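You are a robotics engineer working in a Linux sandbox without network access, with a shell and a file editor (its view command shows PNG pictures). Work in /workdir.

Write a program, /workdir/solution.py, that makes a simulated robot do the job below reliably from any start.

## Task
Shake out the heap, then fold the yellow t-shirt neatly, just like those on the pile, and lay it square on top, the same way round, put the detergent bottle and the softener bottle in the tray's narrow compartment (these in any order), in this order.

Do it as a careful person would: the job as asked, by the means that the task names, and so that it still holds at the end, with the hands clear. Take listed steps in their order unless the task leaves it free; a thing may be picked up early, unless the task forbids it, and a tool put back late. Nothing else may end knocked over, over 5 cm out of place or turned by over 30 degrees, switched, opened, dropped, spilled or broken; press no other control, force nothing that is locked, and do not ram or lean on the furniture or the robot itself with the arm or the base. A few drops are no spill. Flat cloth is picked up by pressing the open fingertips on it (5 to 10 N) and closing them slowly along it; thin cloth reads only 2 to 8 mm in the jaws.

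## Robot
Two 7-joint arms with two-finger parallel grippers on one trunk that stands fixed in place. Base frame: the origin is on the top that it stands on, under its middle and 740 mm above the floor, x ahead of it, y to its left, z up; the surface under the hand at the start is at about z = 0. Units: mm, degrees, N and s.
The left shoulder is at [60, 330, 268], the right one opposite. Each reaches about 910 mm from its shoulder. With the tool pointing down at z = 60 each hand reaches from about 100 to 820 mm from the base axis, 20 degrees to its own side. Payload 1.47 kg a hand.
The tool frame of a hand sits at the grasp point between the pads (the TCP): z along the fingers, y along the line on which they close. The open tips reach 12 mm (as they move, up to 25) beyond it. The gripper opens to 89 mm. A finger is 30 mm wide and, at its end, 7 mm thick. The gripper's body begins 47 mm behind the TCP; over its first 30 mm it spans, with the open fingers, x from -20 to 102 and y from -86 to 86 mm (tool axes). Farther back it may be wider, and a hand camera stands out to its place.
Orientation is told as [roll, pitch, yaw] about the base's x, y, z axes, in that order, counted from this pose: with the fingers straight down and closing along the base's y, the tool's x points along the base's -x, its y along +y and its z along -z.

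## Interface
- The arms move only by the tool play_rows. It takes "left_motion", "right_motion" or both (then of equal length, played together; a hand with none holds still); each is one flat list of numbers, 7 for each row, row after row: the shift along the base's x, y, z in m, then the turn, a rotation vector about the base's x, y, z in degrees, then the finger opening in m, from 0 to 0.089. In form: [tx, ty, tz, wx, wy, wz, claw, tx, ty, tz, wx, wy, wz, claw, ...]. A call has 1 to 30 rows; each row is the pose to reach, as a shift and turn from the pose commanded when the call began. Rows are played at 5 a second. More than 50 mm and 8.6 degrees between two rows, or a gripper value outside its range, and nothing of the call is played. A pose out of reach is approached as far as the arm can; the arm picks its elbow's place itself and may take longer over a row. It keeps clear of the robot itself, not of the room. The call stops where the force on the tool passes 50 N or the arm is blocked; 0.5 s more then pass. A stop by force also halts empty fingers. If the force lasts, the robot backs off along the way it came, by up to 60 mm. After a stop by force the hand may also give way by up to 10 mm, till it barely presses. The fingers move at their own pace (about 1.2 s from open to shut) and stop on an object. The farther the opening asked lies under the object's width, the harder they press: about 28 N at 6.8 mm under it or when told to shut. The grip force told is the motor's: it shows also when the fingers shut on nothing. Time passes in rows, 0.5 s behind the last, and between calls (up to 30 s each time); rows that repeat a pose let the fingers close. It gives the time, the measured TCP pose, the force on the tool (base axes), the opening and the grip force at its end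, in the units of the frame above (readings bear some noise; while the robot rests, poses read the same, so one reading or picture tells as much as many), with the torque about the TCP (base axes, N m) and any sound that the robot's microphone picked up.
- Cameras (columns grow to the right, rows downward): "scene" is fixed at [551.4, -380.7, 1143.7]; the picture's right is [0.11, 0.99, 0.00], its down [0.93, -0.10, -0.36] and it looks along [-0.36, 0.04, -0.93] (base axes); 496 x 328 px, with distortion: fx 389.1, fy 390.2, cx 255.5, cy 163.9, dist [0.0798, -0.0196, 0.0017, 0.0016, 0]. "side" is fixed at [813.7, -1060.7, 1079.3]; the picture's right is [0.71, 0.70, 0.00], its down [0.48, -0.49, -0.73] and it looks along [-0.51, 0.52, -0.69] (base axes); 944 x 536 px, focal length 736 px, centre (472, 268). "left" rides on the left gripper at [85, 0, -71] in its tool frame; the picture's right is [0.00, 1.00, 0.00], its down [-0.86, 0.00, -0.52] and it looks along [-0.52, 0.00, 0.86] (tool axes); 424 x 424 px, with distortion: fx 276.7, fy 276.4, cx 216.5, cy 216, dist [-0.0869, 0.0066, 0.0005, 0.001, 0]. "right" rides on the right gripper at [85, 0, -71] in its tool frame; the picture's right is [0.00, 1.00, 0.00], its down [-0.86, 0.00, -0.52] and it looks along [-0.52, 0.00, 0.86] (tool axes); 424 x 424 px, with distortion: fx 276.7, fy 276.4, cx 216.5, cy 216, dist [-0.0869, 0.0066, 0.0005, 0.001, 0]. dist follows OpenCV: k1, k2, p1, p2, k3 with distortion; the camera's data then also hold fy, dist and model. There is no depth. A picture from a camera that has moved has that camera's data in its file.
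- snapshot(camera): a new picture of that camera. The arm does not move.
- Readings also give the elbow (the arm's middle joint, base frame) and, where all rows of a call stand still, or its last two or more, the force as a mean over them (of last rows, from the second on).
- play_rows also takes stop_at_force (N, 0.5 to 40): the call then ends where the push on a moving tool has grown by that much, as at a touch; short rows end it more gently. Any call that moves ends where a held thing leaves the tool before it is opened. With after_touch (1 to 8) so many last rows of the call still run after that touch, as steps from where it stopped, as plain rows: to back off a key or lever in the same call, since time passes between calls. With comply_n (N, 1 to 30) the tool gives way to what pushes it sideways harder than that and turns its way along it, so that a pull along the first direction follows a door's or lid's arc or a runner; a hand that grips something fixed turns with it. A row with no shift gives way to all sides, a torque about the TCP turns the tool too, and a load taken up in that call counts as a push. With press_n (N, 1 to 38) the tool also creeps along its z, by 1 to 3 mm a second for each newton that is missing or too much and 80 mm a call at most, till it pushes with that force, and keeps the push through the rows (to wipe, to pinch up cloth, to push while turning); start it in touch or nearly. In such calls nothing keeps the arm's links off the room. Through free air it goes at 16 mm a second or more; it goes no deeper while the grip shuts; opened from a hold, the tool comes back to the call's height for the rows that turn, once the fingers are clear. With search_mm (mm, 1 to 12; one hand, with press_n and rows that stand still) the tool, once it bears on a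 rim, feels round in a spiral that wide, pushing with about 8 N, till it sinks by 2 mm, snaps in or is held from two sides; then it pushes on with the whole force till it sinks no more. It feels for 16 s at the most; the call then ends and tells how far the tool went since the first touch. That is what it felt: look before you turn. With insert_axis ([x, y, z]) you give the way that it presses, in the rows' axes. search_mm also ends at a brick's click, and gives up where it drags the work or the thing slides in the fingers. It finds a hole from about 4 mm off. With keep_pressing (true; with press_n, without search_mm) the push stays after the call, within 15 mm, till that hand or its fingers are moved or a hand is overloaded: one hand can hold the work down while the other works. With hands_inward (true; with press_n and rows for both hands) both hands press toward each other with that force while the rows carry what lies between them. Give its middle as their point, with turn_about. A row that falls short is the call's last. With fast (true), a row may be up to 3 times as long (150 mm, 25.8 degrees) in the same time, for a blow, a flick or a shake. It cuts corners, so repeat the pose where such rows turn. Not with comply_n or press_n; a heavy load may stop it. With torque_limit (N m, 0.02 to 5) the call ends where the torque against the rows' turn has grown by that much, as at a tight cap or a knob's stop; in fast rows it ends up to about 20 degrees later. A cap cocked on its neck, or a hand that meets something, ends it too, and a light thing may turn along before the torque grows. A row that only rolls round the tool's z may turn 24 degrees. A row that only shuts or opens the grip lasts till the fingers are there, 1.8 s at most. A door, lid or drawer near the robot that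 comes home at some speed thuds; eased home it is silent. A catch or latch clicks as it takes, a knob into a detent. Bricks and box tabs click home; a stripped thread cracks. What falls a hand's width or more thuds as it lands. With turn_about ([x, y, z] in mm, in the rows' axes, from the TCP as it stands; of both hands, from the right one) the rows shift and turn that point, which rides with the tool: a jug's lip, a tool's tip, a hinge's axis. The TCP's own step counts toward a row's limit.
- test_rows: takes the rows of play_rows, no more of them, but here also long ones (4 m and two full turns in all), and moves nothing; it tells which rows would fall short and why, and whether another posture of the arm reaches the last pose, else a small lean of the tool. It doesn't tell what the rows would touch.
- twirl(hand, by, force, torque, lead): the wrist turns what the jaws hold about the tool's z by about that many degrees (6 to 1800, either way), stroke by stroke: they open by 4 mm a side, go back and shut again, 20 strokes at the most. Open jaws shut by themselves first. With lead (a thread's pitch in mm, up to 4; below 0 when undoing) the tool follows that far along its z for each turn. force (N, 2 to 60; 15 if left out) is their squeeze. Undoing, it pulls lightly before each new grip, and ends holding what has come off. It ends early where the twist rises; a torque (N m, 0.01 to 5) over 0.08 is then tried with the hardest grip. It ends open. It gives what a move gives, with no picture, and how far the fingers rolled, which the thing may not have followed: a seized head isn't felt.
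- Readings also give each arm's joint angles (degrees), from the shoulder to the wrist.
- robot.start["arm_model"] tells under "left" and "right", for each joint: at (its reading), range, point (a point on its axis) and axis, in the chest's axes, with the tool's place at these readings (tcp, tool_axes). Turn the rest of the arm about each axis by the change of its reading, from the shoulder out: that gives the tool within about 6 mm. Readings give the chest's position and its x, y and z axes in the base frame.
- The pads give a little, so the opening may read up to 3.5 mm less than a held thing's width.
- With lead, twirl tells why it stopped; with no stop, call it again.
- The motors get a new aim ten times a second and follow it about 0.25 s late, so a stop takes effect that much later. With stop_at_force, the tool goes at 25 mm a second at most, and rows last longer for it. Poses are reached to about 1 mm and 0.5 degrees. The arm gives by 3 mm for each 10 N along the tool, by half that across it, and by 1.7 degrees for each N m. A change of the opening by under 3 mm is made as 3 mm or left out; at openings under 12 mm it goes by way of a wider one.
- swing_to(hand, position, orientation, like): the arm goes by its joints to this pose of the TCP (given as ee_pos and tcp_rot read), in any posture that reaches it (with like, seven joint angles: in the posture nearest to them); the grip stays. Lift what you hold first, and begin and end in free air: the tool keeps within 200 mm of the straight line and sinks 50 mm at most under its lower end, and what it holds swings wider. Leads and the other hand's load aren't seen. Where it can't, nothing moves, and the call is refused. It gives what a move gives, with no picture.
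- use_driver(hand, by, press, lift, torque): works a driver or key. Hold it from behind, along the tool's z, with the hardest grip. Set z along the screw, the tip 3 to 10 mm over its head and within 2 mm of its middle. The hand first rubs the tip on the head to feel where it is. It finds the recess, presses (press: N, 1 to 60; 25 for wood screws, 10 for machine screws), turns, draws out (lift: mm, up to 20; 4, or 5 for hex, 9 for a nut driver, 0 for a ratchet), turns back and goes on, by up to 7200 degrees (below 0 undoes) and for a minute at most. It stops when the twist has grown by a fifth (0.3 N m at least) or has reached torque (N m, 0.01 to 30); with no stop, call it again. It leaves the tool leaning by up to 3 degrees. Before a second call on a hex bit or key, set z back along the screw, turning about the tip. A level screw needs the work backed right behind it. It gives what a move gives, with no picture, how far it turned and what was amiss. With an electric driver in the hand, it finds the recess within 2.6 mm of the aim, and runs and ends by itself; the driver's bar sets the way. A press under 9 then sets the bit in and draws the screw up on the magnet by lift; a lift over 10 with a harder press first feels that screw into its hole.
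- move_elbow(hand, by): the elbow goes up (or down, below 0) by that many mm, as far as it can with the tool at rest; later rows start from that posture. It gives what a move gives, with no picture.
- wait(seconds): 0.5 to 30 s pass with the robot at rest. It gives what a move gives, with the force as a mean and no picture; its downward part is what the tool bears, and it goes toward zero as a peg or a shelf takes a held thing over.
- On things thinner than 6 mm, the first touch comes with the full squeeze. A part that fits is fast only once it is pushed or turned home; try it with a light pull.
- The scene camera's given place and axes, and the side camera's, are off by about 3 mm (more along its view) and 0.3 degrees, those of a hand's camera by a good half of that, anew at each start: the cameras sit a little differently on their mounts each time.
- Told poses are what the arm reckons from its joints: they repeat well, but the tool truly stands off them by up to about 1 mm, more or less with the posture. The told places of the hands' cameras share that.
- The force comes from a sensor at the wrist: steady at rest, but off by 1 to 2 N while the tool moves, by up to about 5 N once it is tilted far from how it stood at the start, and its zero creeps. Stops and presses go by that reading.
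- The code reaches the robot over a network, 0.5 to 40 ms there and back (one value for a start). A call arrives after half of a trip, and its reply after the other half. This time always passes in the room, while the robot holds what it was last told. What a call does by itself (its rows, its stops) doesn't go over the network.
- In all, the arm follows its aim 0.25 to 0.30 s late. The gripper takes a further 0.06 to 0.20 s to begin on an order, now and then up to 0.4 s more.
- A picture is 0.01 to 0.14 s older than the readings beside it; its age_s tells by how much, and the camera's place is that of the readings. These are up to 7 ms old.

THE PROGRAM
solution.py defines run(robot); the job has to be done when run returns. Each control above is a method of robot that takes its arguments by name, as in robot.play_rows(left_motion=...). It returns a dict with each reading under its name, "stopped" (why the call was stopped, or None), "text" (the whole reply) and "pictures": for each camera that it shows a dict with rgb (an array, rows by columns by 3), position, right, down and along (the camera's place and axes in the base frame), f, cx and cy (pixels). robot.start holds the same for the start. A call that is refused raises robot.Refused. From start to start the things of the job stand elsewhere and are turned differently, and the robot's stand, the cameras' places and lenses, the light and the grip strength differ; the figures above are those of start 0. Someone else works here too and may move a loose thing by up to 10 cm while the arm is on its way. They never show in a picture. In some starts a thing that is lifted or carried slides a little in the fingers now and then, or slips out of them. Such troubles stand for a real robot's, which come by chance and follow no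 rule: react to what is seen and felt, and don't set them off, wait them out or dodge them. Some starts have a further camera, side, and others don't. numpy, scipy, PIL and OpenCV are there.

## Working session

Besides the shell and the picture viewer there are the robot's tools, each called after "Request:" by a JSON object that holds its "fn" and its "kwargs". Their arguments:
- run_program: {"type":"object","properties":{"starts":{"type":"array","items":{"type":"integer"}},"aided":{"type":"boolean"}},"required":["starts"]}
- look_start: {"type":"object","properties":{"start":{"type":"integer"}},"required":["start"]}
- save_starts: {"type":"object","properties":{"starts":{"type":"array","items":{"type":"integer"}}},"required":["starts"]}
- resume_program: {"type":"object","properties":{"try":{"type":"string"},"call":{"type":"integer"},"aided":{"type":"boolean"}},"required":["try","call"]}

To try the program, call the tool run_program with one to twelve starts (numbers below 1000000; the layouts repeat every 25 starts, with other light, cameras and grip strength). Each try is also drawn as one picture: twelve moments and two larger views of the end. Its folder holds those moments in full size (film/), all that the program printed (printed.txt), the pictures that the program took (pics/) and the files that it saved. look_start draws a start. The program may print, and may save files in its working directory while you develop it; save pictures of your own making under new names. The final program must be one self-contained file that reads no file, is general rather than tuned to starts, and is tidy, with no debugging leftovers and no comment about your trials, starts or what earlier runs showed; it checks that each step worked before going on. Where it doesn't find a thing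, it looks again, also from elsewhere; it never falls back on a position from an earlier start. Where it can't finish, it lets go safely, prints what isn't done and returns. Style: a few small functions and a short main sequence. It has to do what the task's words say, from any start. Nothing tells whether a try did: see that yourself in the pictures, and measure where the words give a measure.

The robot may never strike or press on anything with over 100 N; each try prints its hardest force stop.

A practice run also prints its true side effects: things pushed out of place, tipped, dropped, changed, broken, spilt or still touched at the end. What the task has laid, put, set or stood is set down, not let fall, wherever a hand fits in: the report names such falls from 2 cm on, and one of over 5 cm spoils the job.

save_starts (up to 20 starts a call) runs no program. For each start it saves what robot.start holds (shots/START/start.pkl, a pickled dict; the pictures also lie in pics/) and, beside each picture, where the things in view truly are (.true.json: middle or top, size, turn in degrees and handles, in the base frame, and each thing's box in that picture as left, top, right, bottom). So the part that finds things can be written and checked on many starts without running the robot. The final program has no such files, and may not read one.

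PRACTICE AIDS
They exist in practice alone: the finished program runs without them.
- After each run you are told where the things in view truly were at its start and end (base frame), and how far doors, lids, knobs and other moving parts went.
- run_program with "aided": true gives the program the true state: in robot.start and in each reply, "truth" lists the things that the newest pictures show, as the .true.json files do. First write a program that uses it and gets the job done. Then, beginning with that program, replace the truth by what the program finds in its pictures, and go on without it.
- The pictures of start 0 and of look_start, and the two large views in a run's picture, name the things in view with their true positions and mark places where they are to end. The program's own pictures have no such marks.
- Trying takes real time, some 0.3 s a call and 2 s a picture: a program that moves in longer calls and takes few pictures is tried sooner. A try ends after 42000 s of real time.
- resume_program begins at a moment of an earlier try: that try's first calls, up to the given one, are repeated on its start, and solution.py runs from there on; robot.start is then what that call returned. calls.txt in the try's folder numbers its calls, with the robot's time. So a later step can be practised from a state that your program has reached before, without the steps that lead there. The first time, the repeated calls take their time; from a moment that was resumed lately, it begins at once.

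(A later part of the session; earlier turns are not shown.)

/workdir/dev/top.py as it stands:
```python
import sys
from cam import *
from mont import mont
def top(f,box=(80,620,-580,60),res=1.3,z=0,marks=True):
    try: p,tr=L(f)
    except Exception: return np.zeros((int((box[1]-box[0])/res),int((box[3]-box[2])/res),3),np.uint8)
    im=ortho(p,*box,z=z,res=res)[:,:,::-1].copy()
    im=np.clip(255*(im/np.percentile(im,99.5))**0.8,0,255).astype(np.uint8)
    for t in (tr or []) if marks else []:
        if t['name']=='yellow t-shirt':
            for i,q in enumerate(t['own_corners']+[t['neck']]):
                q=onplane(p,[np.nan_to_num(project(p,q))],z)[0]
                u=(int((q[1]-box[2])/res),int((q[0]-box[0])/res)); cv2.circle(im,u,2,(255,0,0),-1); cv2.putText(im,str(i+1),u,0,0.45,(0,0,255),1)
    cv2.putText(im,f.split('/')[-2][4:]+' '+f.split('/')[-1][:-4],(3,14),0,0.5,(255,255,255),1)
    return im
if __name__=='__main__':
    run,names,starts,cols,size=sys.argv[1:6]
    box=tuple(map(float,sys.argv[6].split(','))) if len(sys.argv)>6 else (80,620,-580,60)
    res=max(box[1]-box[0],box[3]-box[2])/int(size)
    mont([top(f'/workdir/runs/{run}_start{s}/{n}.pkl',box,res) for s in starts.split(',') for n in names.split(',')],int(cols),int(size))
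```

Request:
{"fn": "run_program", "kwargs": {"starts": [0,1,2,3,4,5,6,7,8,9,10,11], "aided": true}}

```text
start 0: the program ran to its end; ended at 144 s after 82 calls; force stops 0; side effects: none; picture: runs/008_start0/film.png
truly, at the start (base frame, mm): yellow t-shirt middle [-52.0, -624.0, 32.0], its own corners (two of the hem, then the upper outer ends) [[24.0, -647.0, 1.0], [-47.0, -629.0, 1.0], [-65.0, -514.0, 1.0], [-27.0, -715.0, 1.0]], the middle of its top edge [-123.0, -573.0, 5.0], 21% lying open; detergent bottle middle [376.0, -640.0, 64.0], turned 95.0 degrees; tray's narrow compartment top [198.0, 102.0, 4.0], turned 100.0 degrees; softener bottle middle [278.0, -657.0, 64.0], turned 106.0 degrees; folded yellow t-shirt middle [367.0, 134.0, 35.0], turned 101.0 degrees; folded yellow t-shirt middle [359.0, 127.0, 14.0], turned 100.0 degrees; brown offer tray middle [325.0, 125.0, 8.0], turned 100.0 degrees
truly, at the end (base frame, mm): yellow t-shirt middle [393.0, -386.0, 7.0], its own corners (two of the hem, then the upper outer ends) [[239.0, -206.0, 4.0], [435.0, -154.0, 4.0], [383.0, -483.0, 15.0], [382.0, -477.0, 1.0]], the middle of its top edge [446.0, -574.0, 2.0], 69% lying open; detergent bottle middle [376.0, -640.0, 64.0], turned 95.0 degrees; tray's narrow compartment top [198.0, 102.0, 4.0], turned 100.0 degrees; softener bottle middle [278.0, -657.0, 64.0], turned 106.0 degrees; folded yellow t-shirt middle [367.0, 134.0, 35.0], turned 101.0 degrees; folded yellow t-shirt middle [359.0, 127.0, 14.0], turned 100.0 degrees; brown offer tray middle [325.0, 125.0, 8.0], turned 100.0 degrees; trial disinfectant bottle middle [240.0, 705.0, 66.0], turned -140.0 degrees; trial toilet cleaner bottle middle [155.0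, 694.0, 75.0], turned 110.0 degrees
truly, parts that move: door lever turns from 0 (shut) to 40 (open) degrees: -0 at the start, -0 to -0 on the way, -0 at the end

start 1: the program ran to its end; ended at 110 s after 64 calls; force stops 0; side effects: none; picture: runs/008_start1/film.png
truly, at the start (base frame, mm): yellow t-shirt middle [-12.0, -678.0, 32.0], its own corners (two of the hem, then the upper outer ends) [[65.0, -661.0, 1.0], [-5.0, -680.0, 1.0], [-77.0, -588.0, 1.0], [54.0, -745.0, 1.0]], the middle of its top edge [-99.0, -668.0, 5.0], 20% lying open; detergent bottle middle [380.0, -658.0, 64.0], turned 109.0 degrees; tray's narrow compartment top [204.0, 181.0, 4.0], turned 84.0 degrees; softener bottle middle [265.0, -627.0, 64.0], turned 61.0 degrees; folded yellow t-shirt middle [375.0, 166.0, 35.0], turned 85.0 degrees; folded yellow t-shirt middle [369.0, 170.0, 14.0], turned 84.0 degrees; brown offer tray middle [332.0, 169.0, 8.0], turned 84.0 degrees
truly, at the end (base frame, mm): yellow t-shirt middle [383.0, 161.0, 39.0], its own corners (two of the hem, then the upper outer ends) [[301.0, 53.0, 29.0], [300.0, 269.0, 13.0], [400.0, 303.0, 7.0], [301.0, 26.0, 1.0]], the middle of its top edge [263.0, 182.0, 48.0], 44% lying open; detergent bottle middle [380.0, -658.0, 64.0], turned 109.0 degrees; tray's narrow compartment top [204.0, 181.0, 4.0], turned 84.0 degrees; softener bottle middle [265.0, -627.0, 64.0], turned 61.0 degrees; brown offer tray middle [332.0, 169.0, 8.0], turned 84.0 degrees
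truly, parts that move: door lever turns from 0 (shut) to 40 (open) degrees: -0 at the start, -0 to -0 on the way, -0 at the end

start 2: the program ran to its end; ended at 138 s after 85 calls; force stops 0; side effects: none; picture: runs/008_start2/film.png
truly, at the start (base frame, mm): yellow t-shirt middle [-25.0, -558.0, 32.0], its own corners (two of the hem, then the upper outer ends) [[54.0, -569.0, 1.0], [-19.0, -562.0, 1.0], [-54.0, -451.0, 1.0], [14.0, -644.0, 1.0]], the middle of its top edge [-103.0, -518.0, 5.0], 21% lying open; detergent bottle middle [439.0, -654.0, 64.0], turned 101.0 degrees; tray's narrow compartment top [215.0, 173.0, 4.0], turned 90.0 degrees; softener bottle middle [309.0, -655.0, 64.0], turned 109.0 degrees; folded yellow t-shirt middle [387.0, 174.0, 35.0], turned 90.0 degrees; folded yellow t-shirt middle [380.0, 173.0, 14.0], turned 89.0 degrees; brown offer tray middle [344.0, 173.0, 8.0], turned 90.0 degrees
truly, at the end (base frame, mm): yellow t-shirt middle [366.0, 193.0, 66.0], its own corners (two of the hem, then the upper outer ends) [[305.0, 77.0, 33.0], [257.0, 214.0, 34.0], [478.0, 113.0, 51.0], [346.0, 225.0, 47.0]], the middle of its top edge [366.0, 149.0, 63.0], 27% lying open; detergent bottle middle [439.0, -654.0, 64.0], turned 101.0 degrees; tray's narrow compartment top [215.0, 173.0, 4.0], turned 90.0 degrees; softener bottle middle [309.0, -655.0, 64.0], turned 109.0 degrees; folded yellow t-shirt middle [387.0, 174.0, 35.0], turned 90.0 degrees; folded yellow t-shirt middle [380.0, 174.0, 14.0], turned 89.0 degrees; brown offer tray middle [344.0, 173.0, 8.0], turned 90.0 degrees; trial disinfectant bottle middle [240.0, 705.0, 66.0], turned -140.0 degrees; trial toilet cleaner bottle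 middle [155.0, 694.0, 75.0], turned 110.0 degrees

start 3: the program ran to its end; ended at 118 s after 65 calls; force stops 0; side effects: none; picture: runs/008_start3/film.png
truly, at the start (base frame, mm): yellow t-shirt middle [37.0, -564.0, 32.0], its own corners (two of the hem, then the upper outer ends) [[116.0, -567.0, 1.0], [43.0, -568.0, 1.0], [-2.0, -461.0, 1.0], [84.0, -646.0, 1.0]], the middle of its top edge [-44.0, -533.0, 5.0], 21% lying open; detergent bottle middle [531.0, -630.0, 64.0], turned 75.0 degrees; tray's narrow compartment top [300.0, 149.0, 4.0], turned 95.0 degrees; softener bottle middle [439.0, -651.0, 64.0], turned 98.0 degrees; folded yellow t-shirt middle [471.0, 166.0, 35.0], turned 96.0 degrees; brown offer tray middle [428.0, 161.0, 8.0], turned 95.0 degrees; folded yellow t-shirt middle [463.0, 161.0, 14.0], turned 95.0 degrees
truly, at the end (base frame, mm): yellow t-shirt middle [381.0, -277.0, 9.0], its own corners (two of the hem, then the upper outer ends) [[321.0, -495.0, 2.0], [523.0, -471.0, 2.0], [421.0, -227.0, 1.0], [257.0, -187.0, 1.0]], the middle of its top edge [386.0, -75.0, 14.0], 61% lying open; detergent bottle middle [531.0, -630.0, 64.0], turned 75.0 degrees; tray's narrow compartment top [300.0, 149.0, 4.0], turned 95.0 degrees; softener bottle middle [439.0, -651.0, 64.0], turned 98.0 degrees; folded yellow t-shirt middle [471.0, 166.0, 35.0], turned 96.0 degrees; folded yellow t-shirt middle [463.0, 161.0, 14.0], turned 95.0 degrees; brown offer tray middle [428.0, 161.0, 8.0], turned 95.0 degrees

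start 4: the program ran to its end; ended at 142 s after 82 calls; force stops 0; side effects: none; picture: runs/008_start4/film.png
truly, at the start (base frame, mm): yellow t-shirt middle [72.0, -638.0, 32.0], its own corners (two of the hem, then the upper outer ends) [[151.0, -631.0, 1.0], [79.0, -642.0, 1.0], [19.0, -542.0, 1.0], [130.0, -713.0, 1.0]], the middle of its top edge [-12.0, -619.0, 5.0], 21% lying open; detergent bottle middle [539.0, -629.0, 64.0], turned 75.0 degrees; tray's narrow compartment top [296.0, 155.0, 4.0], turned 92.0 degrees; softener bottle middle [355.0, -641.0, 64.0], turned 111.0 degrees; folded yellow t-shirt middle [468.0, 162.0, 35.0], turned 92.0 degrees; folded yellow t-shirt middle [459.0, 159.0, 14.0], turned 91.0 degrees; brown offer tray middle [425.0, 159.0, 8.0], turned 92.0 degrees; door lever middle [-222.0, -1011.0, 281.0], turned to -0.0 degrees (shut 0.0, open 40.0)
truly, at the end (base frame, mm): yellow t-shirt middle [440.0, -247.0, 11.0], its own corners (two of the hem, then the upper outer ends) [[434.0, -99.0, 2.0], [461.0, -312.0, 19.0], [430.0, -294.0, 8.0], [419.0, -304.0, 5.0]], the middle of its top edge [506.0, -386.0, 2.0], 42% lying open; detergent bottle middle [539.0, -629.0, 64.0], turned 75.0 degrees; tray's narrow compartment top [296.0, 155.0, 4.0], turned 92.0 degrees; softener bottle middle [356.0, -642.0, 64.0], turned 110.0 degrees; folded yellow t-shirt middle [468.0, 162.0, 35.0], turned 92.0 degrees; folded yellow t-shirt middle [459.0, 159.0, 14.0], turned 91.0 degrees; brown offer tray middle [425.0, 159.0, 8.0], turned 92.0 degrees; trial disinfectant bottle middle [340.0, 705.0, 66.0], turned -140.0 degrees; trial toilet cleaner bottle middle [255.0, 694.0, 75.0], turned 110.0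 degrees; trial floor cleaner bottle middle [165.0, 700.0, 73.0], turned -110.0 degrees
truly, parts that move: door lever turns from 0 (shut) to 40 (open) degrees: -0 at the start, -0 to -0 on the way, -0 at the end

start 5: the program ran to its end; ended at 109 s after 64 calls; force stops 0; side effects: none; picture: runs/008_start5/film.png
truly, at the start (base frame, mm): yellow t-shirt middle [66.0, -649.0, 32.0], its own corners (two of the hem, then the upper outer ends) [[144.0, -635.0, 1.0], [73.0, -651.0, 1.0], [5.0, -557.0, 1.0], [130.0, -718.0, 1.0]], the middle of its top edge [-20.0, -636.0, 5.0], 20% lying open; detergent bottle middle [513.0, -639.0, 64.0], turned 114.0 degrees; tray's narrow compartment top [293.0, 143.0, 4.0], turned 90.0 degrees; softener bottle middle [374.0, -628.0, 64.0], turned 98.0 degrees; folded yellow t-shirt middle [465.0, 146.0, 35.0], turned 91.0 degrees; brown offer tray middle [422.0, 144.0, 8.0], turned 90.0 degrees; folded yellow t-shirt middle [458.0, 145.0, 14.0], turned 90.0 degrees
truly, at the end (base frame, mm): yellow t-shirt middle [419.0, 224.0, 57.0], its own corners (two of the hem, then the upper outer ends) [[488.0, 151.0, 47.0], [434.0, 251.0, 31.0], [438.0, 288.0, 1.0], [329.0, 113.0, 18.0]], the middle of its top edge [325.0, 252.0, 39.0], 26% lying open; detergent bottle middle [513.0, -639.0, 64.0], turned 114.0 degrees; softener bottle middle [374.0, -628.0, 64.0], turned 98.0 degrees; folded yellow t-shirt middle [465.0, 146.0, 35.0], turned 91.0 degrees; folded yellow t-shirt middle [458.0, 145.0, 14.0], turned 90.0 degrees; brown offer tray middle [422.0, 144.0, 8.0], turned 90.0 degrees; trial disinfectant bottle middle [340.0, 705.0, 66.0], turned -140.0 degrees; trial toilet cleaner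 bottle middle [255.0, 694.0, 75.0], turned 110.0 degrees; trial floor cleaner bottle middle [165.0, 700.0, 73.0], turned -110.0 degrees
truly, parts that move: door lever turns from 0 (shut) to 40 (open) degrees: -0 at the start, -0 to -0 on the way, -0 at the end

start 6: the program ran to its end; ended at 145 s after 82 calls; force stops 0; side effects: none; picture: runs/008_start6/film.png
truly, at the start (base frame, mm): yellow t-shirt middle [44.0, -648.0, 32.0], its own corners (two of the hem, then the upper outer ends) [[123.0, -647.0, 1.0], [50.0, -652.0, 1.0], [-2.0, -548.0, 1.0], [95.0, -727.0, 1.0]], the middle of its top edge [-39.0, -622.0, 5.0], 21% lying open; detergent bottle middle [423.0, -660.0, 64.0], turned 79.0 degrees; tray's narrow compartment top [198.0, 204.0, 4.0], turned 78.0 degrees; softener bottle middle [287.0, -651.0, 64.0], turned 97.0 degrees; folded yellow t-shirt middle [366.0, 168.0, 35.0], turned 78.0 degrees; folded yellow t-shirt middle [360.0, 174.0, 14.0], turned 77.0 degrees; brown offer tray middle [324.0, 176.0, 8.0], turned 78.0 degrees
truly, at the end (base frame, mm): yellow t-shirt middle [303.0, 129.0, 57.0], its own corners (two of the hem, then the upper outer ends) [[462.0, 207.0, 49.0], [310.0, 65.0, 71.0], [265.0, 17.0, 15.0], [244.0, 216.0, 25.0]], the middle of its top edge [258.0, 32.0, 2.0], 28% lying open; detergent bottle middle [423.0, -660.0, 64.0], turned 79.0 degrees; tray's narrow compartment top [198.0, 204.0, 4.0], turned 78.0 degrees; softener bottle middle [287.0, -651.0, 64.0], turned 97.0 degrees; folded yellow t-shirt middle [366.0, 168.0, 35.0], turned 78.0 degrees; folded yellow t-shirt middle [360.0, 174.0, 14.0], turned 77.0 degrees; brown offer tray middle [324.0, 176.0, 8.0],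 turned 78.0 degrees; trial disinfectant bottle middle [240.0, 705.0, 66.0], turned -140.0 degrees; trial toilet cleaner bottle middle [155.0, 694.0, 75.0], turned 110.0 degrees

start 7: the program ran to its end; ended at 109 s after 63 calls; force stops 0; side effects: none; picture: runs/008_start7/film.png
truly, at the start (base frame, mm): yellow t-shirt middle [91.0, -563.0, 32.0], its own corners (two of the hem, then the upper outer ends) [[165.0, -591.0, 1.0], [95.0, -569.0, 1.0], [85.0, -453.0, 1.0], [110.0, -656.0, 1.0]], the middle of its top edge [23.0, -509.0, 5.0], 21% lying open; detergent bottle middle [557.0, -633.0, 64.0], turned 75.0 degrees; tray's narrow compartment top [303.0, 153.0, 4.0], turned 84.0 degrees; softener bottle middle [368.0, -634.0, 64.0], turned 87.0 degrees; folded yellow t-shirt middle [474.0, 137.0, 35.0], turned 84.0 degrees; folded yellow t-shirt middle [468.0, 141.0, 14.0], turned 83.0 degrees; brown offer tray middle [431.0, 140.0, 8.0], turned 84.0 degrees; door lever middle [-222.0, -1011.0, 281.0], turned to -0.0 degrees (shut 0.0, open 40.0)
truly, at the end (base frame, mm): yellow t-shirt middle [484.0, 143.0, 48.0], its own corners (two of the hem, then the upper outer ends) [[396.0, 41.0, 34.0], [424.0, 257.0, 18.0], [481.0, 287.0, 1.0], [399.0, 74.0, 50.0]], the middle of its top edge [356.0, 136.0, 47.0], 41% lying open; detergent bottle middle [557.0, -633.0, 64.0], turned 75.0 degrees; tray's narrow compartment top [303.0, 153.0, 4.0], turned 84.0 degrees; softener bottle middle [368.0, -634.0, 64.0], turned 87.0 degrees; folded yellow t-shirt middle [474.0, 137.0, 35.0], turned 84.0 degrees; folded yellow t-shirt middle [468.0, 141.0, 14.0], turned 83.0 degrees; brown offer tray middle [431.0, 140.0, 8.0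], turned 84.0 degrees; trial floor cleaner bottle middle [165.0, 700.0, 73.0], turned -110.0 degrees
truly, parts that move: door lever turns from 0 (shut) to 40 (open) degrees: -0 at the start, -0 to -0 on the way, -0 at the end

start 8: the program ran to its end; ended at 139 s after 82 calls; force stops 0; side effects: none; picture: runs/008_start8/film.png
truly, at the start (base frame, mm): yellow t-shirt middle [52.0, -559.0, 32.0], its own corners (two of the hem, then the upper outer ends) [[130.0, -575.0, 1.0], [57.0, -564.0, 1.0], [29.0, -451.0, 1.0], [85.0, -648.0, 1.0]], the middle of its top edge [-24.0, -516.0, 5.0], 21% lying open; detergent bottle middle [506.0, -631.0, 64.0], turned 84.0 degrees; tray's narrow compartment top [310.0, 144.0, 4.0], turned 86.0 degrees; softener bottle middle [387.0, -647.0, 64.0], turned 79.0 degrees; folded yellow t-shirt middle [482.0, 133.0, 35.0], turned 86.0 degrees; brown offer tray middle [438.0, 135.0, 8.0], turned 86.0 degrees; folded yellow t-shirt middle [475.0, 136.0, 14.0], turned 85.0 degrees
truly, at the end (base frame, mm): yellow t-shirt middle [493.0, 142.0, 56.0], its own corners (two of the hem, then the upper outer ends) [[400.0, 69.0, 47.0], [440.0, 190.0, 60.0], [434.0, 133.0, 67.0], [433.0, -4.0, 12.0]], the middle of its top edge [377.0, 185.0, 47.0], 35% lying open; detergent bottle middle [506.0, -631.0, 64.0], turned 84.0 degrees; tray's narrow compartment top [310.0, 144.0, 4.0], turned 86.0 degrees; softener bottle middle [387.0, -647.0, 64.0], turned 79.0 degrees; folded yellow t-shirt middle [482.0, 133.0, 35.0], turned 86.0 degrees; folded yellow t-shirt middle [475.0, 136.0, 14.0], turned 85.0 degrees; brown offer tray middle [438.0, 135.0, 8.0], turned 86.0 degrees; trial disinfectant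 bottle middle [340.0, 705.0, 66.0], turned -140.0 degrees; trial toilet cleaner bottle middle [255.0, 694.0, 75.0], turned 110.0 degrees; trial floor cleaner bottle middle [165.0, 700.0, 73.0], turned -110.0 degrees

start 9: the program ran to its end; ended at 105 s after 64 calls; force stops 0; side effects: none; picture: runs/008_start9/film.png
truly, at the start (base frame, mm): yellow t-shirt middle [-62.0, -656.0, 32.0], its own corners (two of the hem, then the upper outer ends) [[16.0, -641.0, 1.0], [-55.0, -658.0, 1.0], [-123.0, -564.0, 1.0], [2.0, -725.0, 1.0]], the middle of its top edge [-148.0, -644.0, 5.0], 21% lying open; detergent bottle middle [394.0, -654.0, 64.0], turned 69.0 degrees; tray's narrow compartment top [211.0, 164.0, 4.0], turned 87.0 degrees; softener bottle middle [287.0, -659.0, 64.0], turned 89.0 degrees; folded yellow t-shirt middle [382.0, 155.0, 35.0], turned 87.0 degrees; folded yellow t-shirt middle [375.0, 157.0, 14.0], turned 86.0 degrees; brown offer tray middle [339.0, 156.0, 8.0], turned 87.0 degrees
truly, at the end (base frame, mm): yellow t-shirt middle [351.0, 245.0, 52.0], its own corners (two of the hem, then the upper outer ends) [[410.0, 249.0, 32.0], [348.0, 284.0, 33.0], [346.0, 324.0, 14.0], [339.0, 80.0, 48.0]], the middle of its top edge [253.0, 228.0, 30.0], 29% lying open; detergent bottle middle [394.0, -654.0, 64.0], turned 69.0 degrees; softener bottle middle [287.0, -659.0, 64.0], turned 89.0 degrees; folded yellow t-shirt middle [382.0, 155.0, 35.0], turned 87.0 degrees; folded yellow t-shirt middle [375.0, 157.0, 14.0], turned 86.0 degrees; brown offer tray middle [339.0, 156.0, 8.0], turned 87.0 degrees
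truly, parts that move: door lever turns from 0 (shut) to 40 (open) degrees: -0 at the start, -0 to -0 on the way, -0 at the end

start 10: the program ran to its end; ended at 136 s after 82 calls; force stops 0; side effects: none; picture: runs/008_start10/film.png
truly, at the start (base frame, mm): yellow t-shirt middle [-60.0, -575.0, 32.0], its own corners (two of the hem, then the upper outer ends) [[18.0, -563.0, 1.0], [-53.0, -577.0, 1.0], [-119.0, -481.0, 1.0], [2.0, -646.0, 1.0]], the middle of its top edge [-146.0, -560.0, 5.0], 21% lying open; detergent bottle middle [413.0, -630.0, 64.0], turned 62.0 degrees; tray's narrow compartment top [196.0, 191.0, 4.0], turned 83.0 degrees; softener bottle middle [294.0, -642.0, 64.0], turned 102.0 degrees; folded yellow t-shirt middle [367.0, 171.0, 35.0], turned 83.0 degrees; folded yellow t-shirt middle [361.0, 176.0, 14.0], turned 82.0 degrees; brown offer tray middle [324.0, 174.0, 8.0], turned 83.0 degrees
truly, at the end (base frame, mm): yellow t-shirt middle [325.0, 119.0, 57.0], its own corners (two of the hem, then the upper outer ends) [[461.0, 218.0, 58.0], [286.0, 207.0, 49.0], [333.0, -56.0, 12.0], [230.0, 181.0, 68.0]], the middle of its top edge [340.0, 57.0, 18.0], 28% lying open; detergent bottle middle [413.0, -630.0, 64.0], turned 62.0 degrees; softener bottle middle [294.0, -642.0, 64.0], turned 102.0 degrees; folded yellow t-shirt middle [367.0, 171.0, 35.0], turned 83.0 degrees; folded yellow t-shirt middle [361.0, 176.0, 14.0], turned 82.0 degrees; brown offer tray middle [324.0, 174.0, 8.0], turned 83.0 degrees; trial disinfectant bottle middle [240.0, 705.0, 66.0], turned -140.0 degrees; trial toilet cleaner bottle middle [155.0, 694.0, 75.0], turned 110.0 degrees

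start 11: the program ran to its end; ended at 118 s after 64 calls; force stops 0; side effects: none; picture: runs/008_start11/film.png
truly, at the start (base frame, mm): yellow t-shirt middle [-34.0, -647.0, 32.0], its own corners (two of the hem, then the upper outer ends) [[43.0, -627.0, 1.0], [-27.0, -649.0, 1.0], [-102.0, -560.0, 1.0], [35.0, -711.0, 1.0]], the middle of its top edge [-121.0, -641.0, 5.0], 20% lying open; detergent bottle middle [431.0, -633.0, 64.0], turned 59.0 degrees; tray's narrow compartment top [197.0, 164.0, 4.0], turned 88.0 degrees; softener bottle middle [290.0, -635.0, 64.0], turned 60.0 degrees; folded yellow t-shirt middle [369.0, 160.0, 35.0], turned 89.0 degrees; folded yellow t-shirt middle [362.0, 161.0, 14.0], turned 88.0 degrees; brown offer tray middle [326.0, 160.0, 8.0], turned 88.0 degrees
truly, at the end (base frame, mm): yellow t-shirt middle [378.0, 163.0, 45.0], its own corners (two of the hem, then the upper outer ends) [[289.0, 55.0, 36.0], [303.0, 261.0, 20.0], [346.0, 302.0, 7.0], [311.0, 84.0, 53.0]], the middle of its top edge [257.0, 158.0, 47.0], 41% lying open; detergent bottle middle [431.0, -633.0, 64.0], turned 59.0 degrees; tray's narrow compartment top [197.0, 164.0, 4.0], turned 88.0 degrees; softener bottle middle [290.0, -635.0, 64.0], turned 60.0 degrees; folded yellow t-shirt middle [369.0, 160.0, 35.0], turned 89.0 degrees; folded yellow t-shirt middle [362.0, 161.0, 14.0], turned 88.0 degrees; brown offer tray middle [326.0, 160.0, 8.0], turned 88.0 degrees; trial disinfectant bottle middle [240.0, 705.0, 66.0], turned -140.0 degrees; trial toilet cleaner bottle middle [155.0, 694.0, 75.0], turned 110.0 degrees
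truly, parts that move: door lever turns from 0 (shut) to 40 (open) degrees: -0 at the start, -0 to -0 on the way, -0 at the end
```

```bash
cd /workdir/dev; python3 top.py 008 B,C,D,E 0,2,4,6,8,10 8 240 100,660,-620,-20; cp v.png v1.png; python3 top.py 008 B,D 1,3,5,7,9,11 6 300 100,660,-580,20
```

```text
(no output)
```

View /workdir/dev/v1.png

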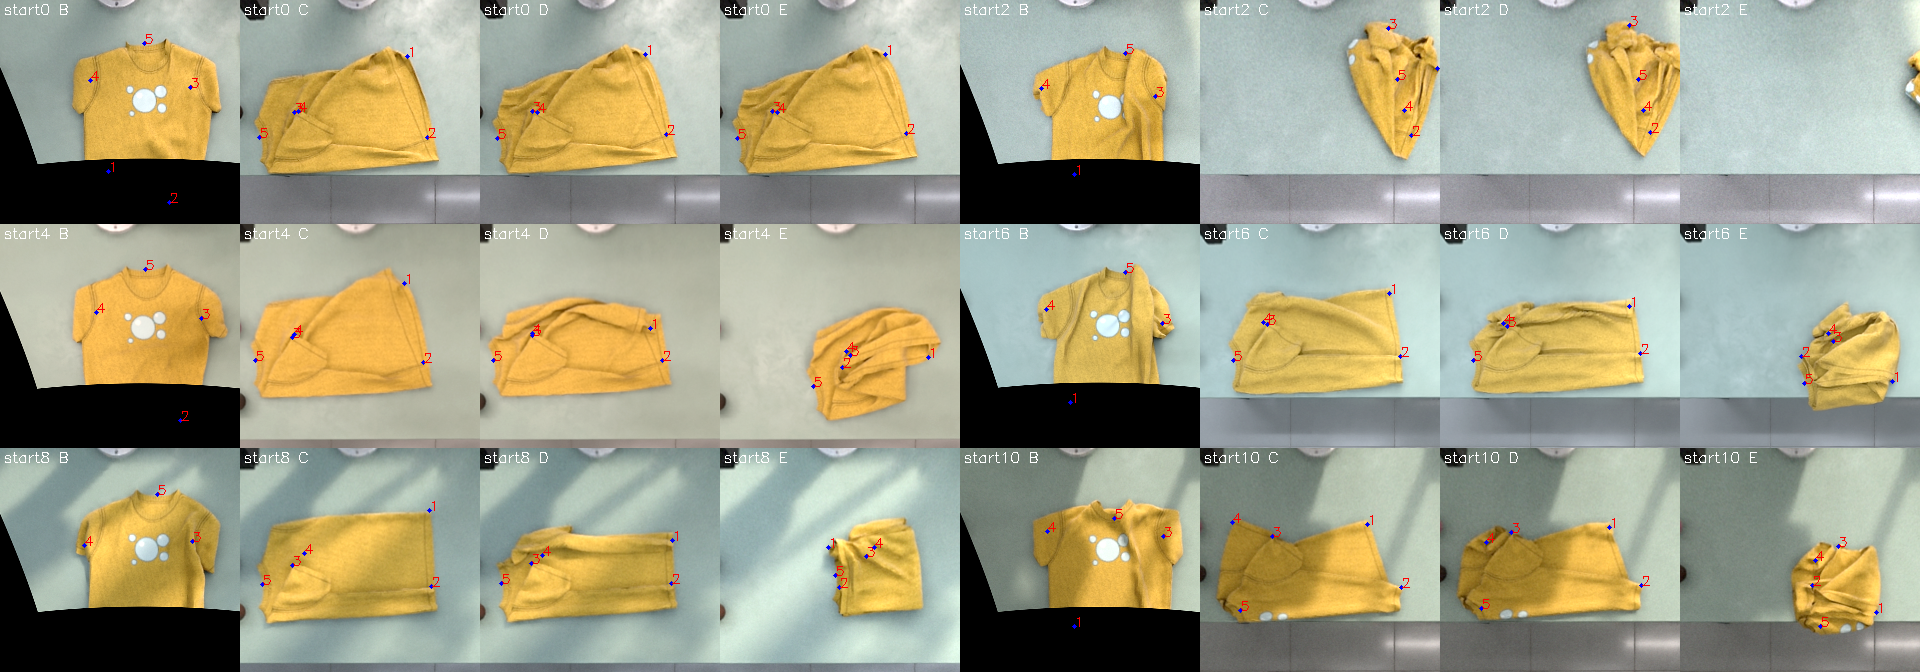

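View /workdir/dev/v.png

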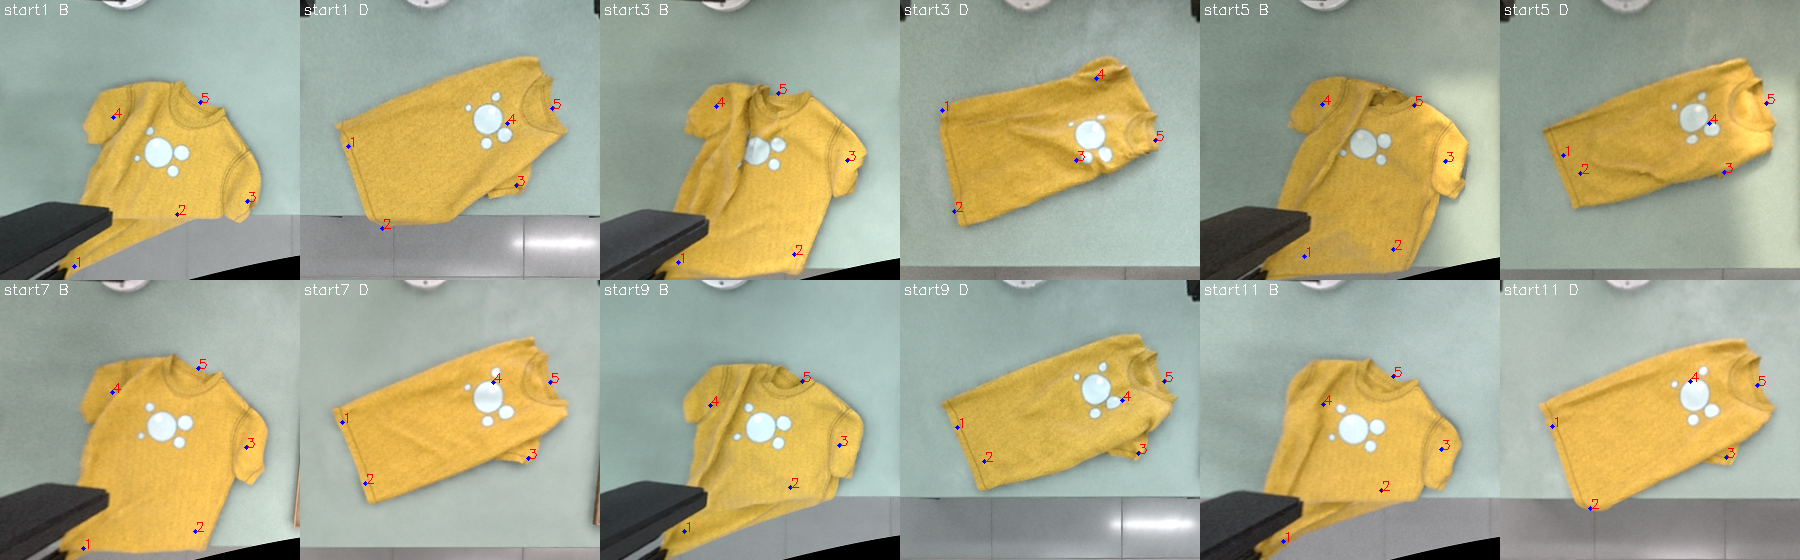

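```bash
cd /workdir; python3 dev/mont.py 4 470 $(for s in 7 11 1; do for n in hang_side C_side carry_side end; do echo runs/008_start$s/$n.pkl; done; done) runs/008_start8/hang_side.pkl runs/008_start0/hang_side.pkl runs/008_start8/carry_side.pkl runs/008_start8/end.pkl; grep -v "^   [lr]" runs/008_start7/log.txt
```

```text
TRUTH heap [[165, -591, 1], [95, -569, 1], [85, -453, 1], [110, -656, 1], [23, -509, 5]] {'top_z': 111.0, 'lies_open': 0.21}
TIME pinched 6.3 100 call 5
TRUTH drag [[337, -229, 39], [326, -99, 2], [368, -88, 9], [364, -527, 55], [444, -312, 2]] {'top_z': 74.0, 'lies_open': 0.43}
TIME pinched 28.5 813 call 13
span 440 0.5
span 470 1.0
span 485 1.65
TIME laid A 36.0 1074 call 17
TRUTH A [[482, -428, 6], [486, -129, 13], [221, -45, 8], [206, -499, 14], [298, -272, 7]] {'top_z': 32.0, 'lies_open': 0.68}
hem 0.93 [ 486. -280.    0.] 180 316.0
TIME pinched 47.9 1283 call 24
TIME hem up 51.4 1552 call 26
TIME laid B 55.3 1838 call 27
TRUTH B [[635, -411, 3], [652, -219, -77], [435, -87, 1], [325, -354, 1], [278, -183, 2]] {'top_z': 58.0, 'lies_open': 0.78}
TRUTH B_side [[635, -411, 3], [653, -219, -77], [435, -87, 1], [325, -354, 1], [278, -183, 2]] {'top_z': 58.0, 'lies_open': 0.78}
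collar 0.94 [ 266. -184.    0.] -22
TIME pinched 63.7 2444 call 35
span 363.91 0.1
span 375.91 0.55
span 387.91 1.15
span 393.91 1.95
TIME side up 72.8 2870 call 41
TRUTH hang_side [[391, -496, 353], [410, -492, 165], [422, -171, 74], [372, -156, 280], [401, -69, 313]] {'top_z': 416.0, 'lies_open': 0.12}
TIME flap laid 77.0 3060 call 44
TRUTH C_side [[646, -402, 62], [503, -448, 3], [459, -126, 1], [493, -94, 10], [494, -3, 18]] {'top_z': 122.0, 'lies_open': 0.54}
TIME folded 79.8 3196 call 46
TRUTH D [[386, -494, 2], [507, -449, 2], [459, -124, 6], [305, -194, 1], [306, -79, 2]] {'top_z': 29.0, 'lies_open': 0.6}
TRUTH D_side [[386, -494, 2], [507, -449, 2], [459, -124, 6], [305, -194, 1], [306, -79, 2]] {'top_z': 29.0, 'lies_open': 0.6}
box 111.04 along -605.24 -182.65 422.59 across 147.54 358.12 210.58 rect (242.66986083984375, 438.9595642089844)
TIME pinched 93.7 3546 call 54
pile [474.0, 137.0, 35.0] 84.0
TRUTH carry_side [[265, -350, 155], [501, -309, 144], [523, -284, 160], [314, -334, 153], [375, -298, 102]] {'top_z': 338.0, 'lies_open': 0.15}
TIME on pile 102.4 3867 call 58
TRUTH end [[396, 41, 34], [424, 257, 18], [481, 287, 1], [399, 74, 50], [356, 136, 47]] {'top_z': 78.0, 'lies_open': 0.41}
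TRUTH end_side [[396, 41, 34], [424, 257, 18], [481, 287, 1], [399, 74, 50], [356, 136, 47]] {'top_z': 78.0, 'lies_open': 0.41}
TIME end 109.1 3932 call 63
```

View /workdir/dev/v.png

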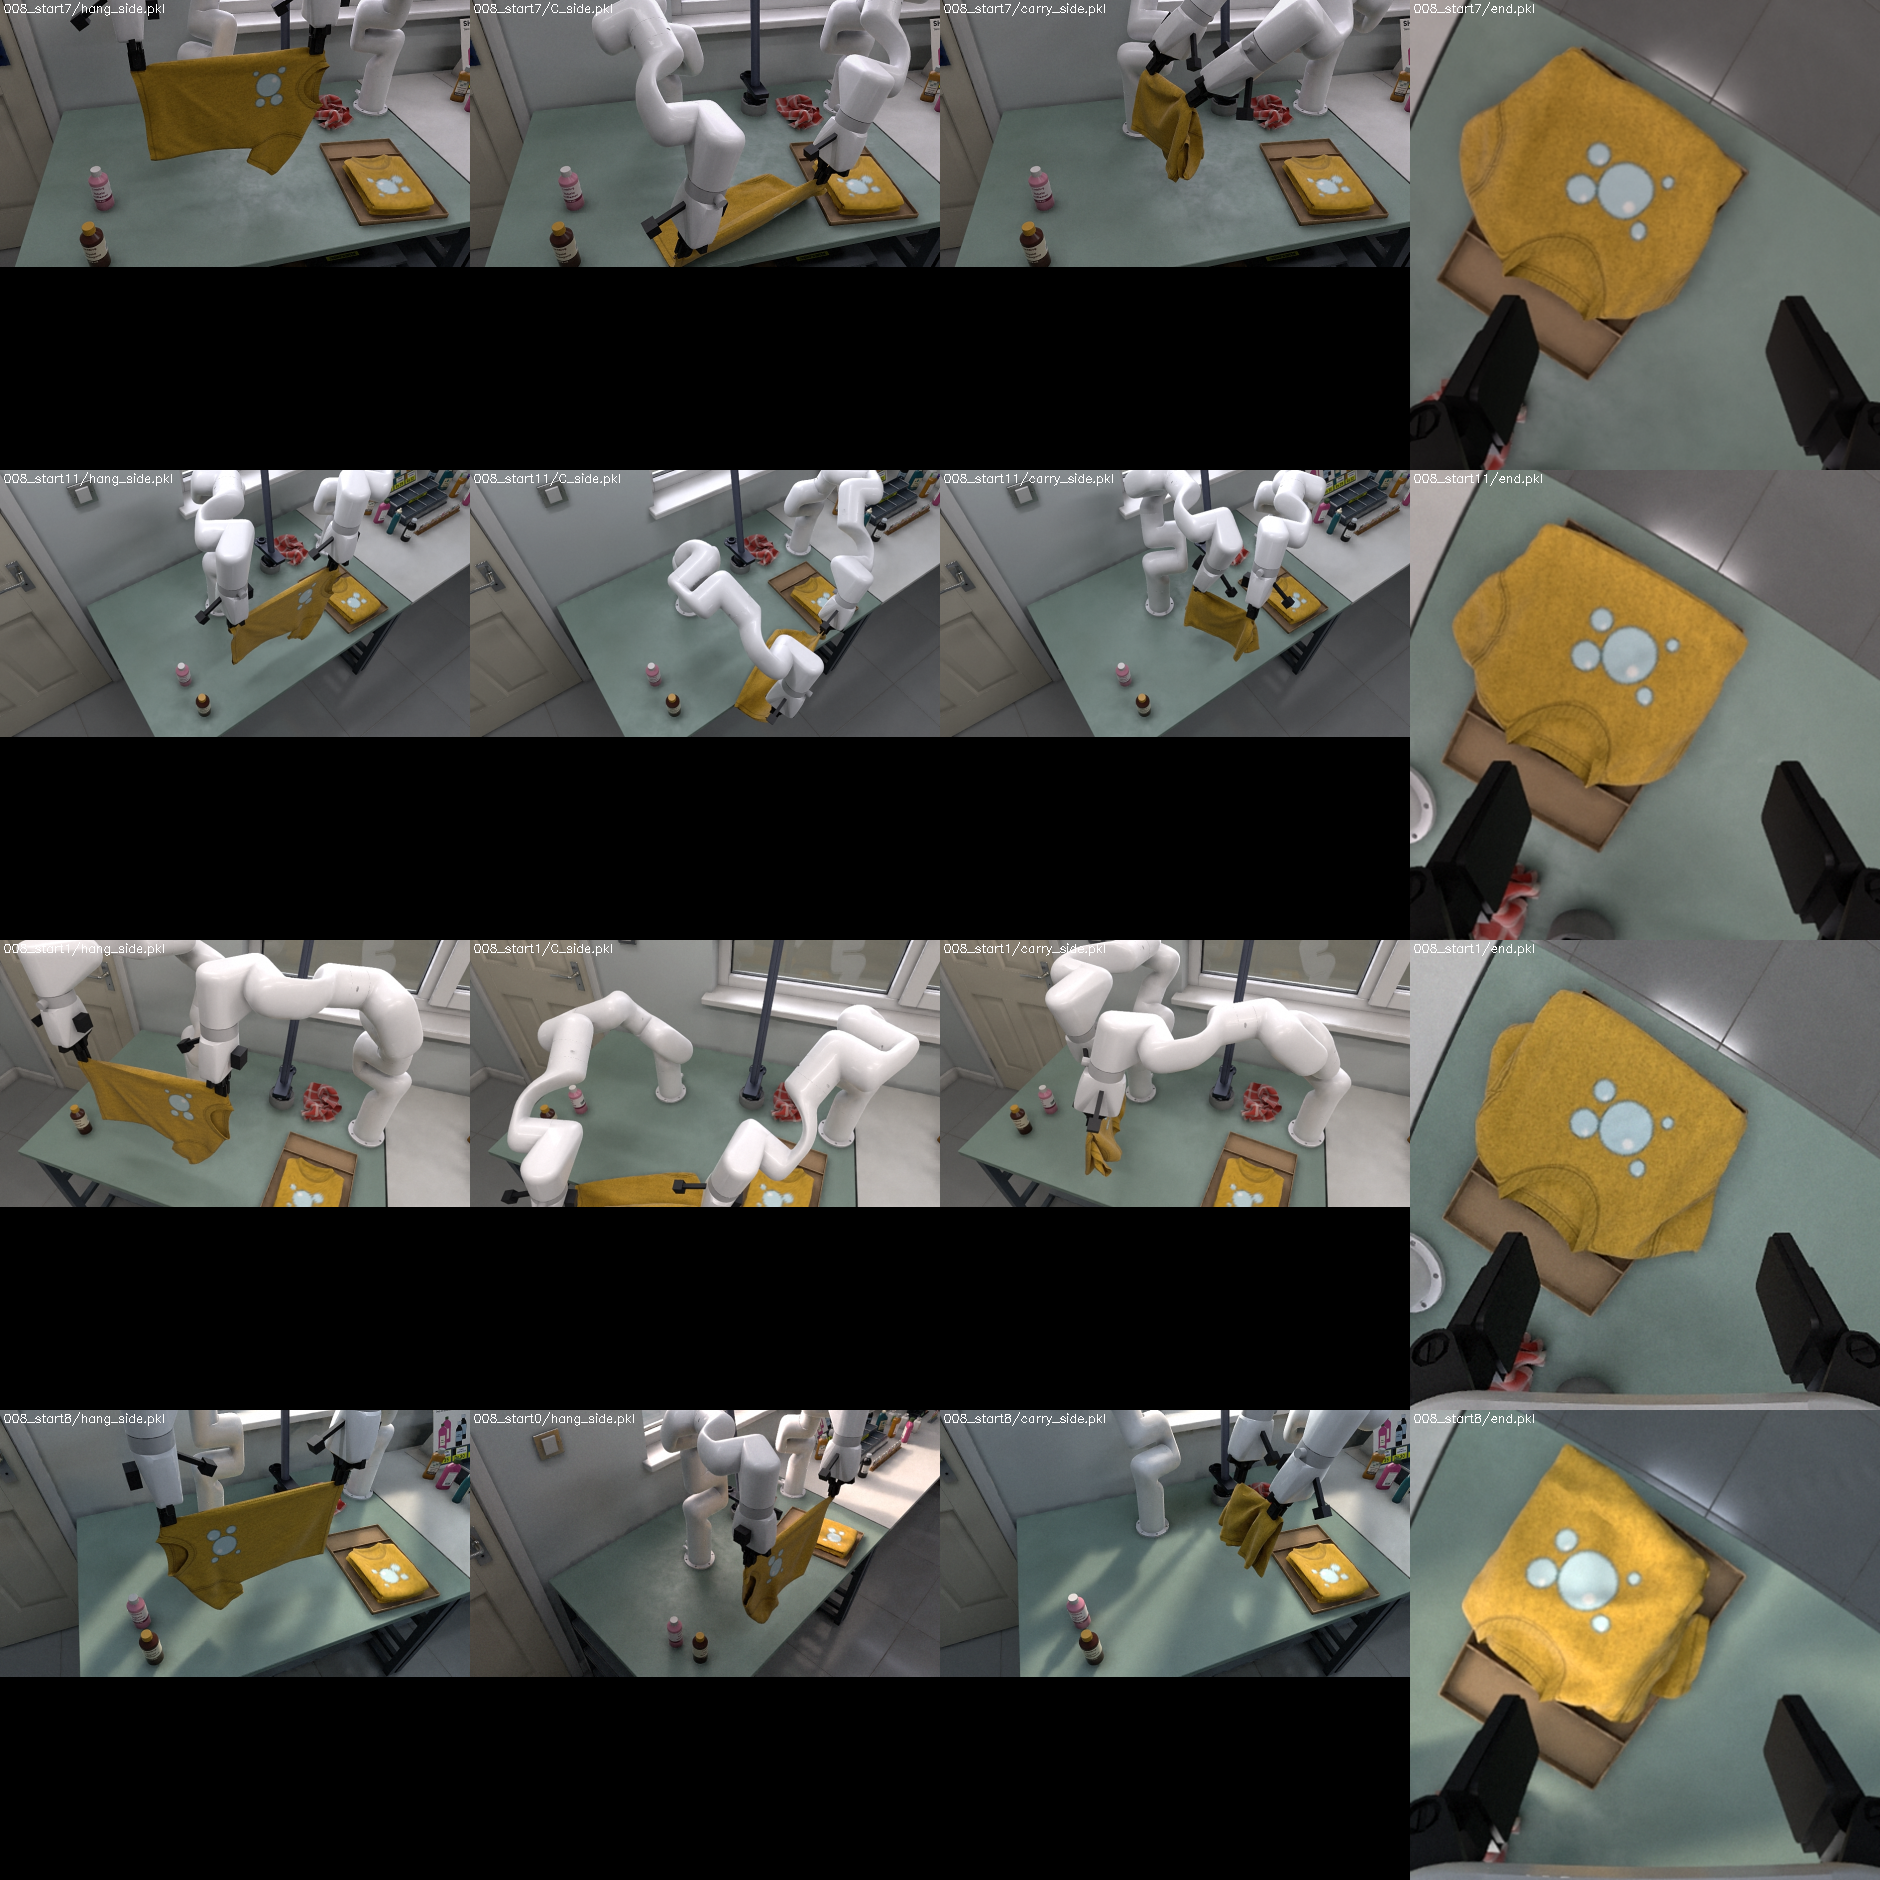

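```bash
cd /workdir; for s in 0 1 2 3 4 5 6 7 8 9 10 11; do echo "== $s: $(grep -A2 'TIME pinched' runs/008_start$s/log.txt | grep -o ' w [0-9.]*' | tr -d 'w' | paste - - | tail -n +3 | tr '\t' '/' | tr -d ' ' | tr '\n' ' ')  $(grep -c STOP runs/008_start$s/log.txt) $(grep TEXT runs/008_start$s/log.txt | cut -c1-110 | sort | uniq -c | tr '\n' ';' | cut -c1-400)"; done; sed -n '/TIME side up/,$p' runs/008_start8/log.txt | cut -c1-170
```

```text
== 0: 3.5/3.2 2.9/3.8 0.0/4.8 0.0/0.0 0.0/0.0   0 
== 1: 3.2/4.0 3.5/4.0 5.1/5.1   0 
== 2: 4.0/4.5 2.5/1.2 2.0/3.2 0.0/2.0 88.8/4.8   2 
== 3: 3.6/4.8 2.8/4.3 0.0/0.0   0 
== 4: 3.1/2.7 2.3/3.9 2.3/4.3 2.3/0.0 0.0/0.0   0 
== 5: 2.9/3.5 4.5/2.6 3.5/0.0   0 
== 6: 3.9/2.7 3.6/1.5 2.4/5.7 4.5/0.0 88.8/2.4   0 
== 7: 3.2/3.8 3.2/3.5 4.5/4.8   0 
== 8: 4.3/2.9 4.0/4.3 2.4/3.6 1.9/3.1 6.8/1.9   0 
== 9: 2.8/3.1 3.1/2.8 2.5/0.0   0 
== 10: 4.4/3.6 3.2/3.6 5.2/2.4 4.0/0.0 88.8/3.2   0 
== 11: 3.3/3.6 4.0/3.3 5.0/6.3   0 
TIME side up 74.2 2707 call 42
   l [ 440. -119.  399.] -85 [ 4. -4.] F [-0.1 -1.6 -1.1] w 4.0 q [ 47  24   5  53  -2  97 -34]
   r [ 440. -521.  399.] 94 [0. 0.] F [ 0.2  1.6 -0.3] w 4.0 q [  -2   -8  -22   93   -3   95 -118]
TRUTH hang_side [[441, -112, 155], [424, -118, 356], [416, -456, 280], [457, -438, 62], [443, -540, 307]] {'top_z': 410.0, 'lies_open': 0.12}
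TIME laid C 79.3 2920 call 45
   l [ 492. -145.   13.] -81 [-0.  0.] F [-0.7 -1.5 -0.3] w 4.0 q [ 46  47   3  81  -2  53 -32]
   r [ 519. -545.   14.] 99 [-0. -0.] F [-0.2  1.6  0.2] w 4.0 q [   2   27  -27  119   19   38 -137]
TRUTH C [[258, -147, 2], [450, -145, 17], [396, -486, 8], [365, -459, 1], [441, -564, 2]] {'top_z': 24.0, 'lies_open': 0.7}
TRUTH C_side [[258, -147, 2], [450, -145, 17], [396, -486, 8], [365, -459, 1], [441, -564, 2]] {'top_z': 24.0, 'lies_open': 0.7}
C -603.35 -165.25 247.98 498.23 250.25 F1 479.7
fold2 [ 276.7 -168.4    0. ] [ 311.8 -520.6    0. ]
TIME pinched 90.4 3133 call 53
   l [ 278. -170.    2.] -86 [ 0. -0.] F [0.  0.7 7.2] w 2.4 q [ 58  31   9 111  -7  39 -15]
   r [ 314. -522.    4.] -86 [-0. -0.] F [0.6 0.6 6.5] w 3.6 q [ -8  -3 -30 160  -4  22  52]
TIME folded 2 93.0 3247 call 54
   l [ 350. -161.   11.] -86 [-0. -0.] F [-0.4 -0.9  0.9] w 2.4 q [ 52  34   8 104  -7  43 -22]
   r [ 360. -515.   13.] -86 [ 0. -0.] F [0.5 0.  0.5] w 3.6 q [ -5   1 -26 153   1  26  53]
TRUTH D [[337, -143, 13], [443, -146, 17], [391, -487, 9], [368, -463, 1], [439, -565, 2]] {'top_z': 35.0, 'lies_open': 0.58}
TRUTH D_side [[337, -143, 13], [443, -146, 17], [391, -487, 9], [368, -463, 1], [439, -565, 2]] {'top_z': 35.0, 'lies_open': 0.58}
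box 94.14 along -593.17 -166.78 426.39 across 292.93 490.5 197.57 rect (226.2762451171875, 439.8900146484375)
TIME pinched 104.5 3444 call 62
   l [ 474. -143.    5.] 4 [-6. -1.] F [ 0.2 -0.7  6.5] w 1.9 q [43 48  5 80  2 57 50]
   r [ 336. -152.    5.] 166 [7. 0.] F [-1.1 -0.2  6.3] w 3.1 q [  52   -3  -20  163  -18   14 -117]
TRUTH dragged [[322, 3, 158], [424, 19, 147], [372, -251, 9], [348, -230, 1], [420, -329, 2]] {'top_z': 168.0, 'lies_open': 0.49}
TIME dragged 107.1 3532 call 64
   l [460.  15. 145.] 4 [-8. -0.] F [-0.6 -0.7 -0.2] w 1.9 q [ 33  16   4 106   4  64  38]
   r [322.   3. 148.] 166 [7. 1.] F [0.4 0.8 0.1] w 3.1 q [  62   -8   -7  137   -8   47 -106]
TIME halved 110.6 3675 call 65
   l [ 485. -308.   27.] 4 [ -5. -22.] F [-0.5 -0.7 -0.3] w 1.9 q [46 64 12 54 10 49 48]
   r [ 346. -317.   24.] 166 [  9. -21.] F [-0.3 -0.2  0.4] w 3.1 q [  34  -13  -20  166  -54   35 -105]
TRUTH E [[351, -348, 7], [449, -321, 6], [373, -254, 5], [349, -234, 1], [420, -331, 2]] {'top_z': 43.0, 'lies_open': 0.3}
TRUTH E_side [[351, -348, 7], [449, -321, 6], [373, -254, 5], [349, -234, 1], [420, -331, 2]] {'top_z': 43.0, 'lies_open': 0.3}
box 95.26 along -365.35 -159.98 205.37 across 263.59 486.72 223.12 rect (227.61553955078125, 219.91128540039062)
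TIME pinched 124.2 3952 call 73
   l [ 467. -133.   11.] 5 [-7. -1.] F [-0.8 -0.6  6.8] w 6.8 q [43 45  5 84  2 55 51]
   r [ 314. -143.    6.] 5 [7. 1.] F [-0.4  0.2  5.6] w 1.9 q [ 19  -6  19 166  -7  14  40]
pile [482.0, 133.0, 35.0] 86.0
TRUTH carry_side [[318, -158, 130], [429, -153, 153], [366, -131, 189], [296, -117, 161], [403, -113, 109]] {'top_z': 345.0, 'lies_open': 0.11}
TIME on pile 133.1 4251 call 77
   l [587. 203.  68.] 88 [-22.  -2.] F [-1.  -0.7  0. ] w 6.5 q [16 42 -8 78 11 83 93]
   r [576.  48.  69.] 88 [-21.  11.] F [0.  0.1 0.3] w 0.4 q [ 25  57   6  53  15  83 -62]
TRUTH end [[400, 69, 47], [440, 190, 60], [434, 133, 67], [433, -4, 12], [377, 185, 47]] {'top_z': 85.0, 'lies_open': 0.35}
TRUTH end_side [[400, 69, 47], [440, 190, 60], [434, 133, 67], [433, -4, 12], [377, 185, 47]] {'top_z': 85.0, 'lies_open': 0.35}
TIME end 139.4 4324 call 82
   l [371. 480. 331.] 20 [0. 0.] F [-0.4 -0.5  0. ] w 88.3 q [  8 -29 -25 120 -12  87   7]
   r [484.  70. 259.] 30 [18. 10.] F [-0.1  0.3  0. ] w 88.8 q [ 50   4  -5 110  -8  46  20]
```

```bash
cd /workdir/dev; python3 top.py 008 C,D,E 8,6 3 520 200,600,-620,-60
```

```text
(no output)
```

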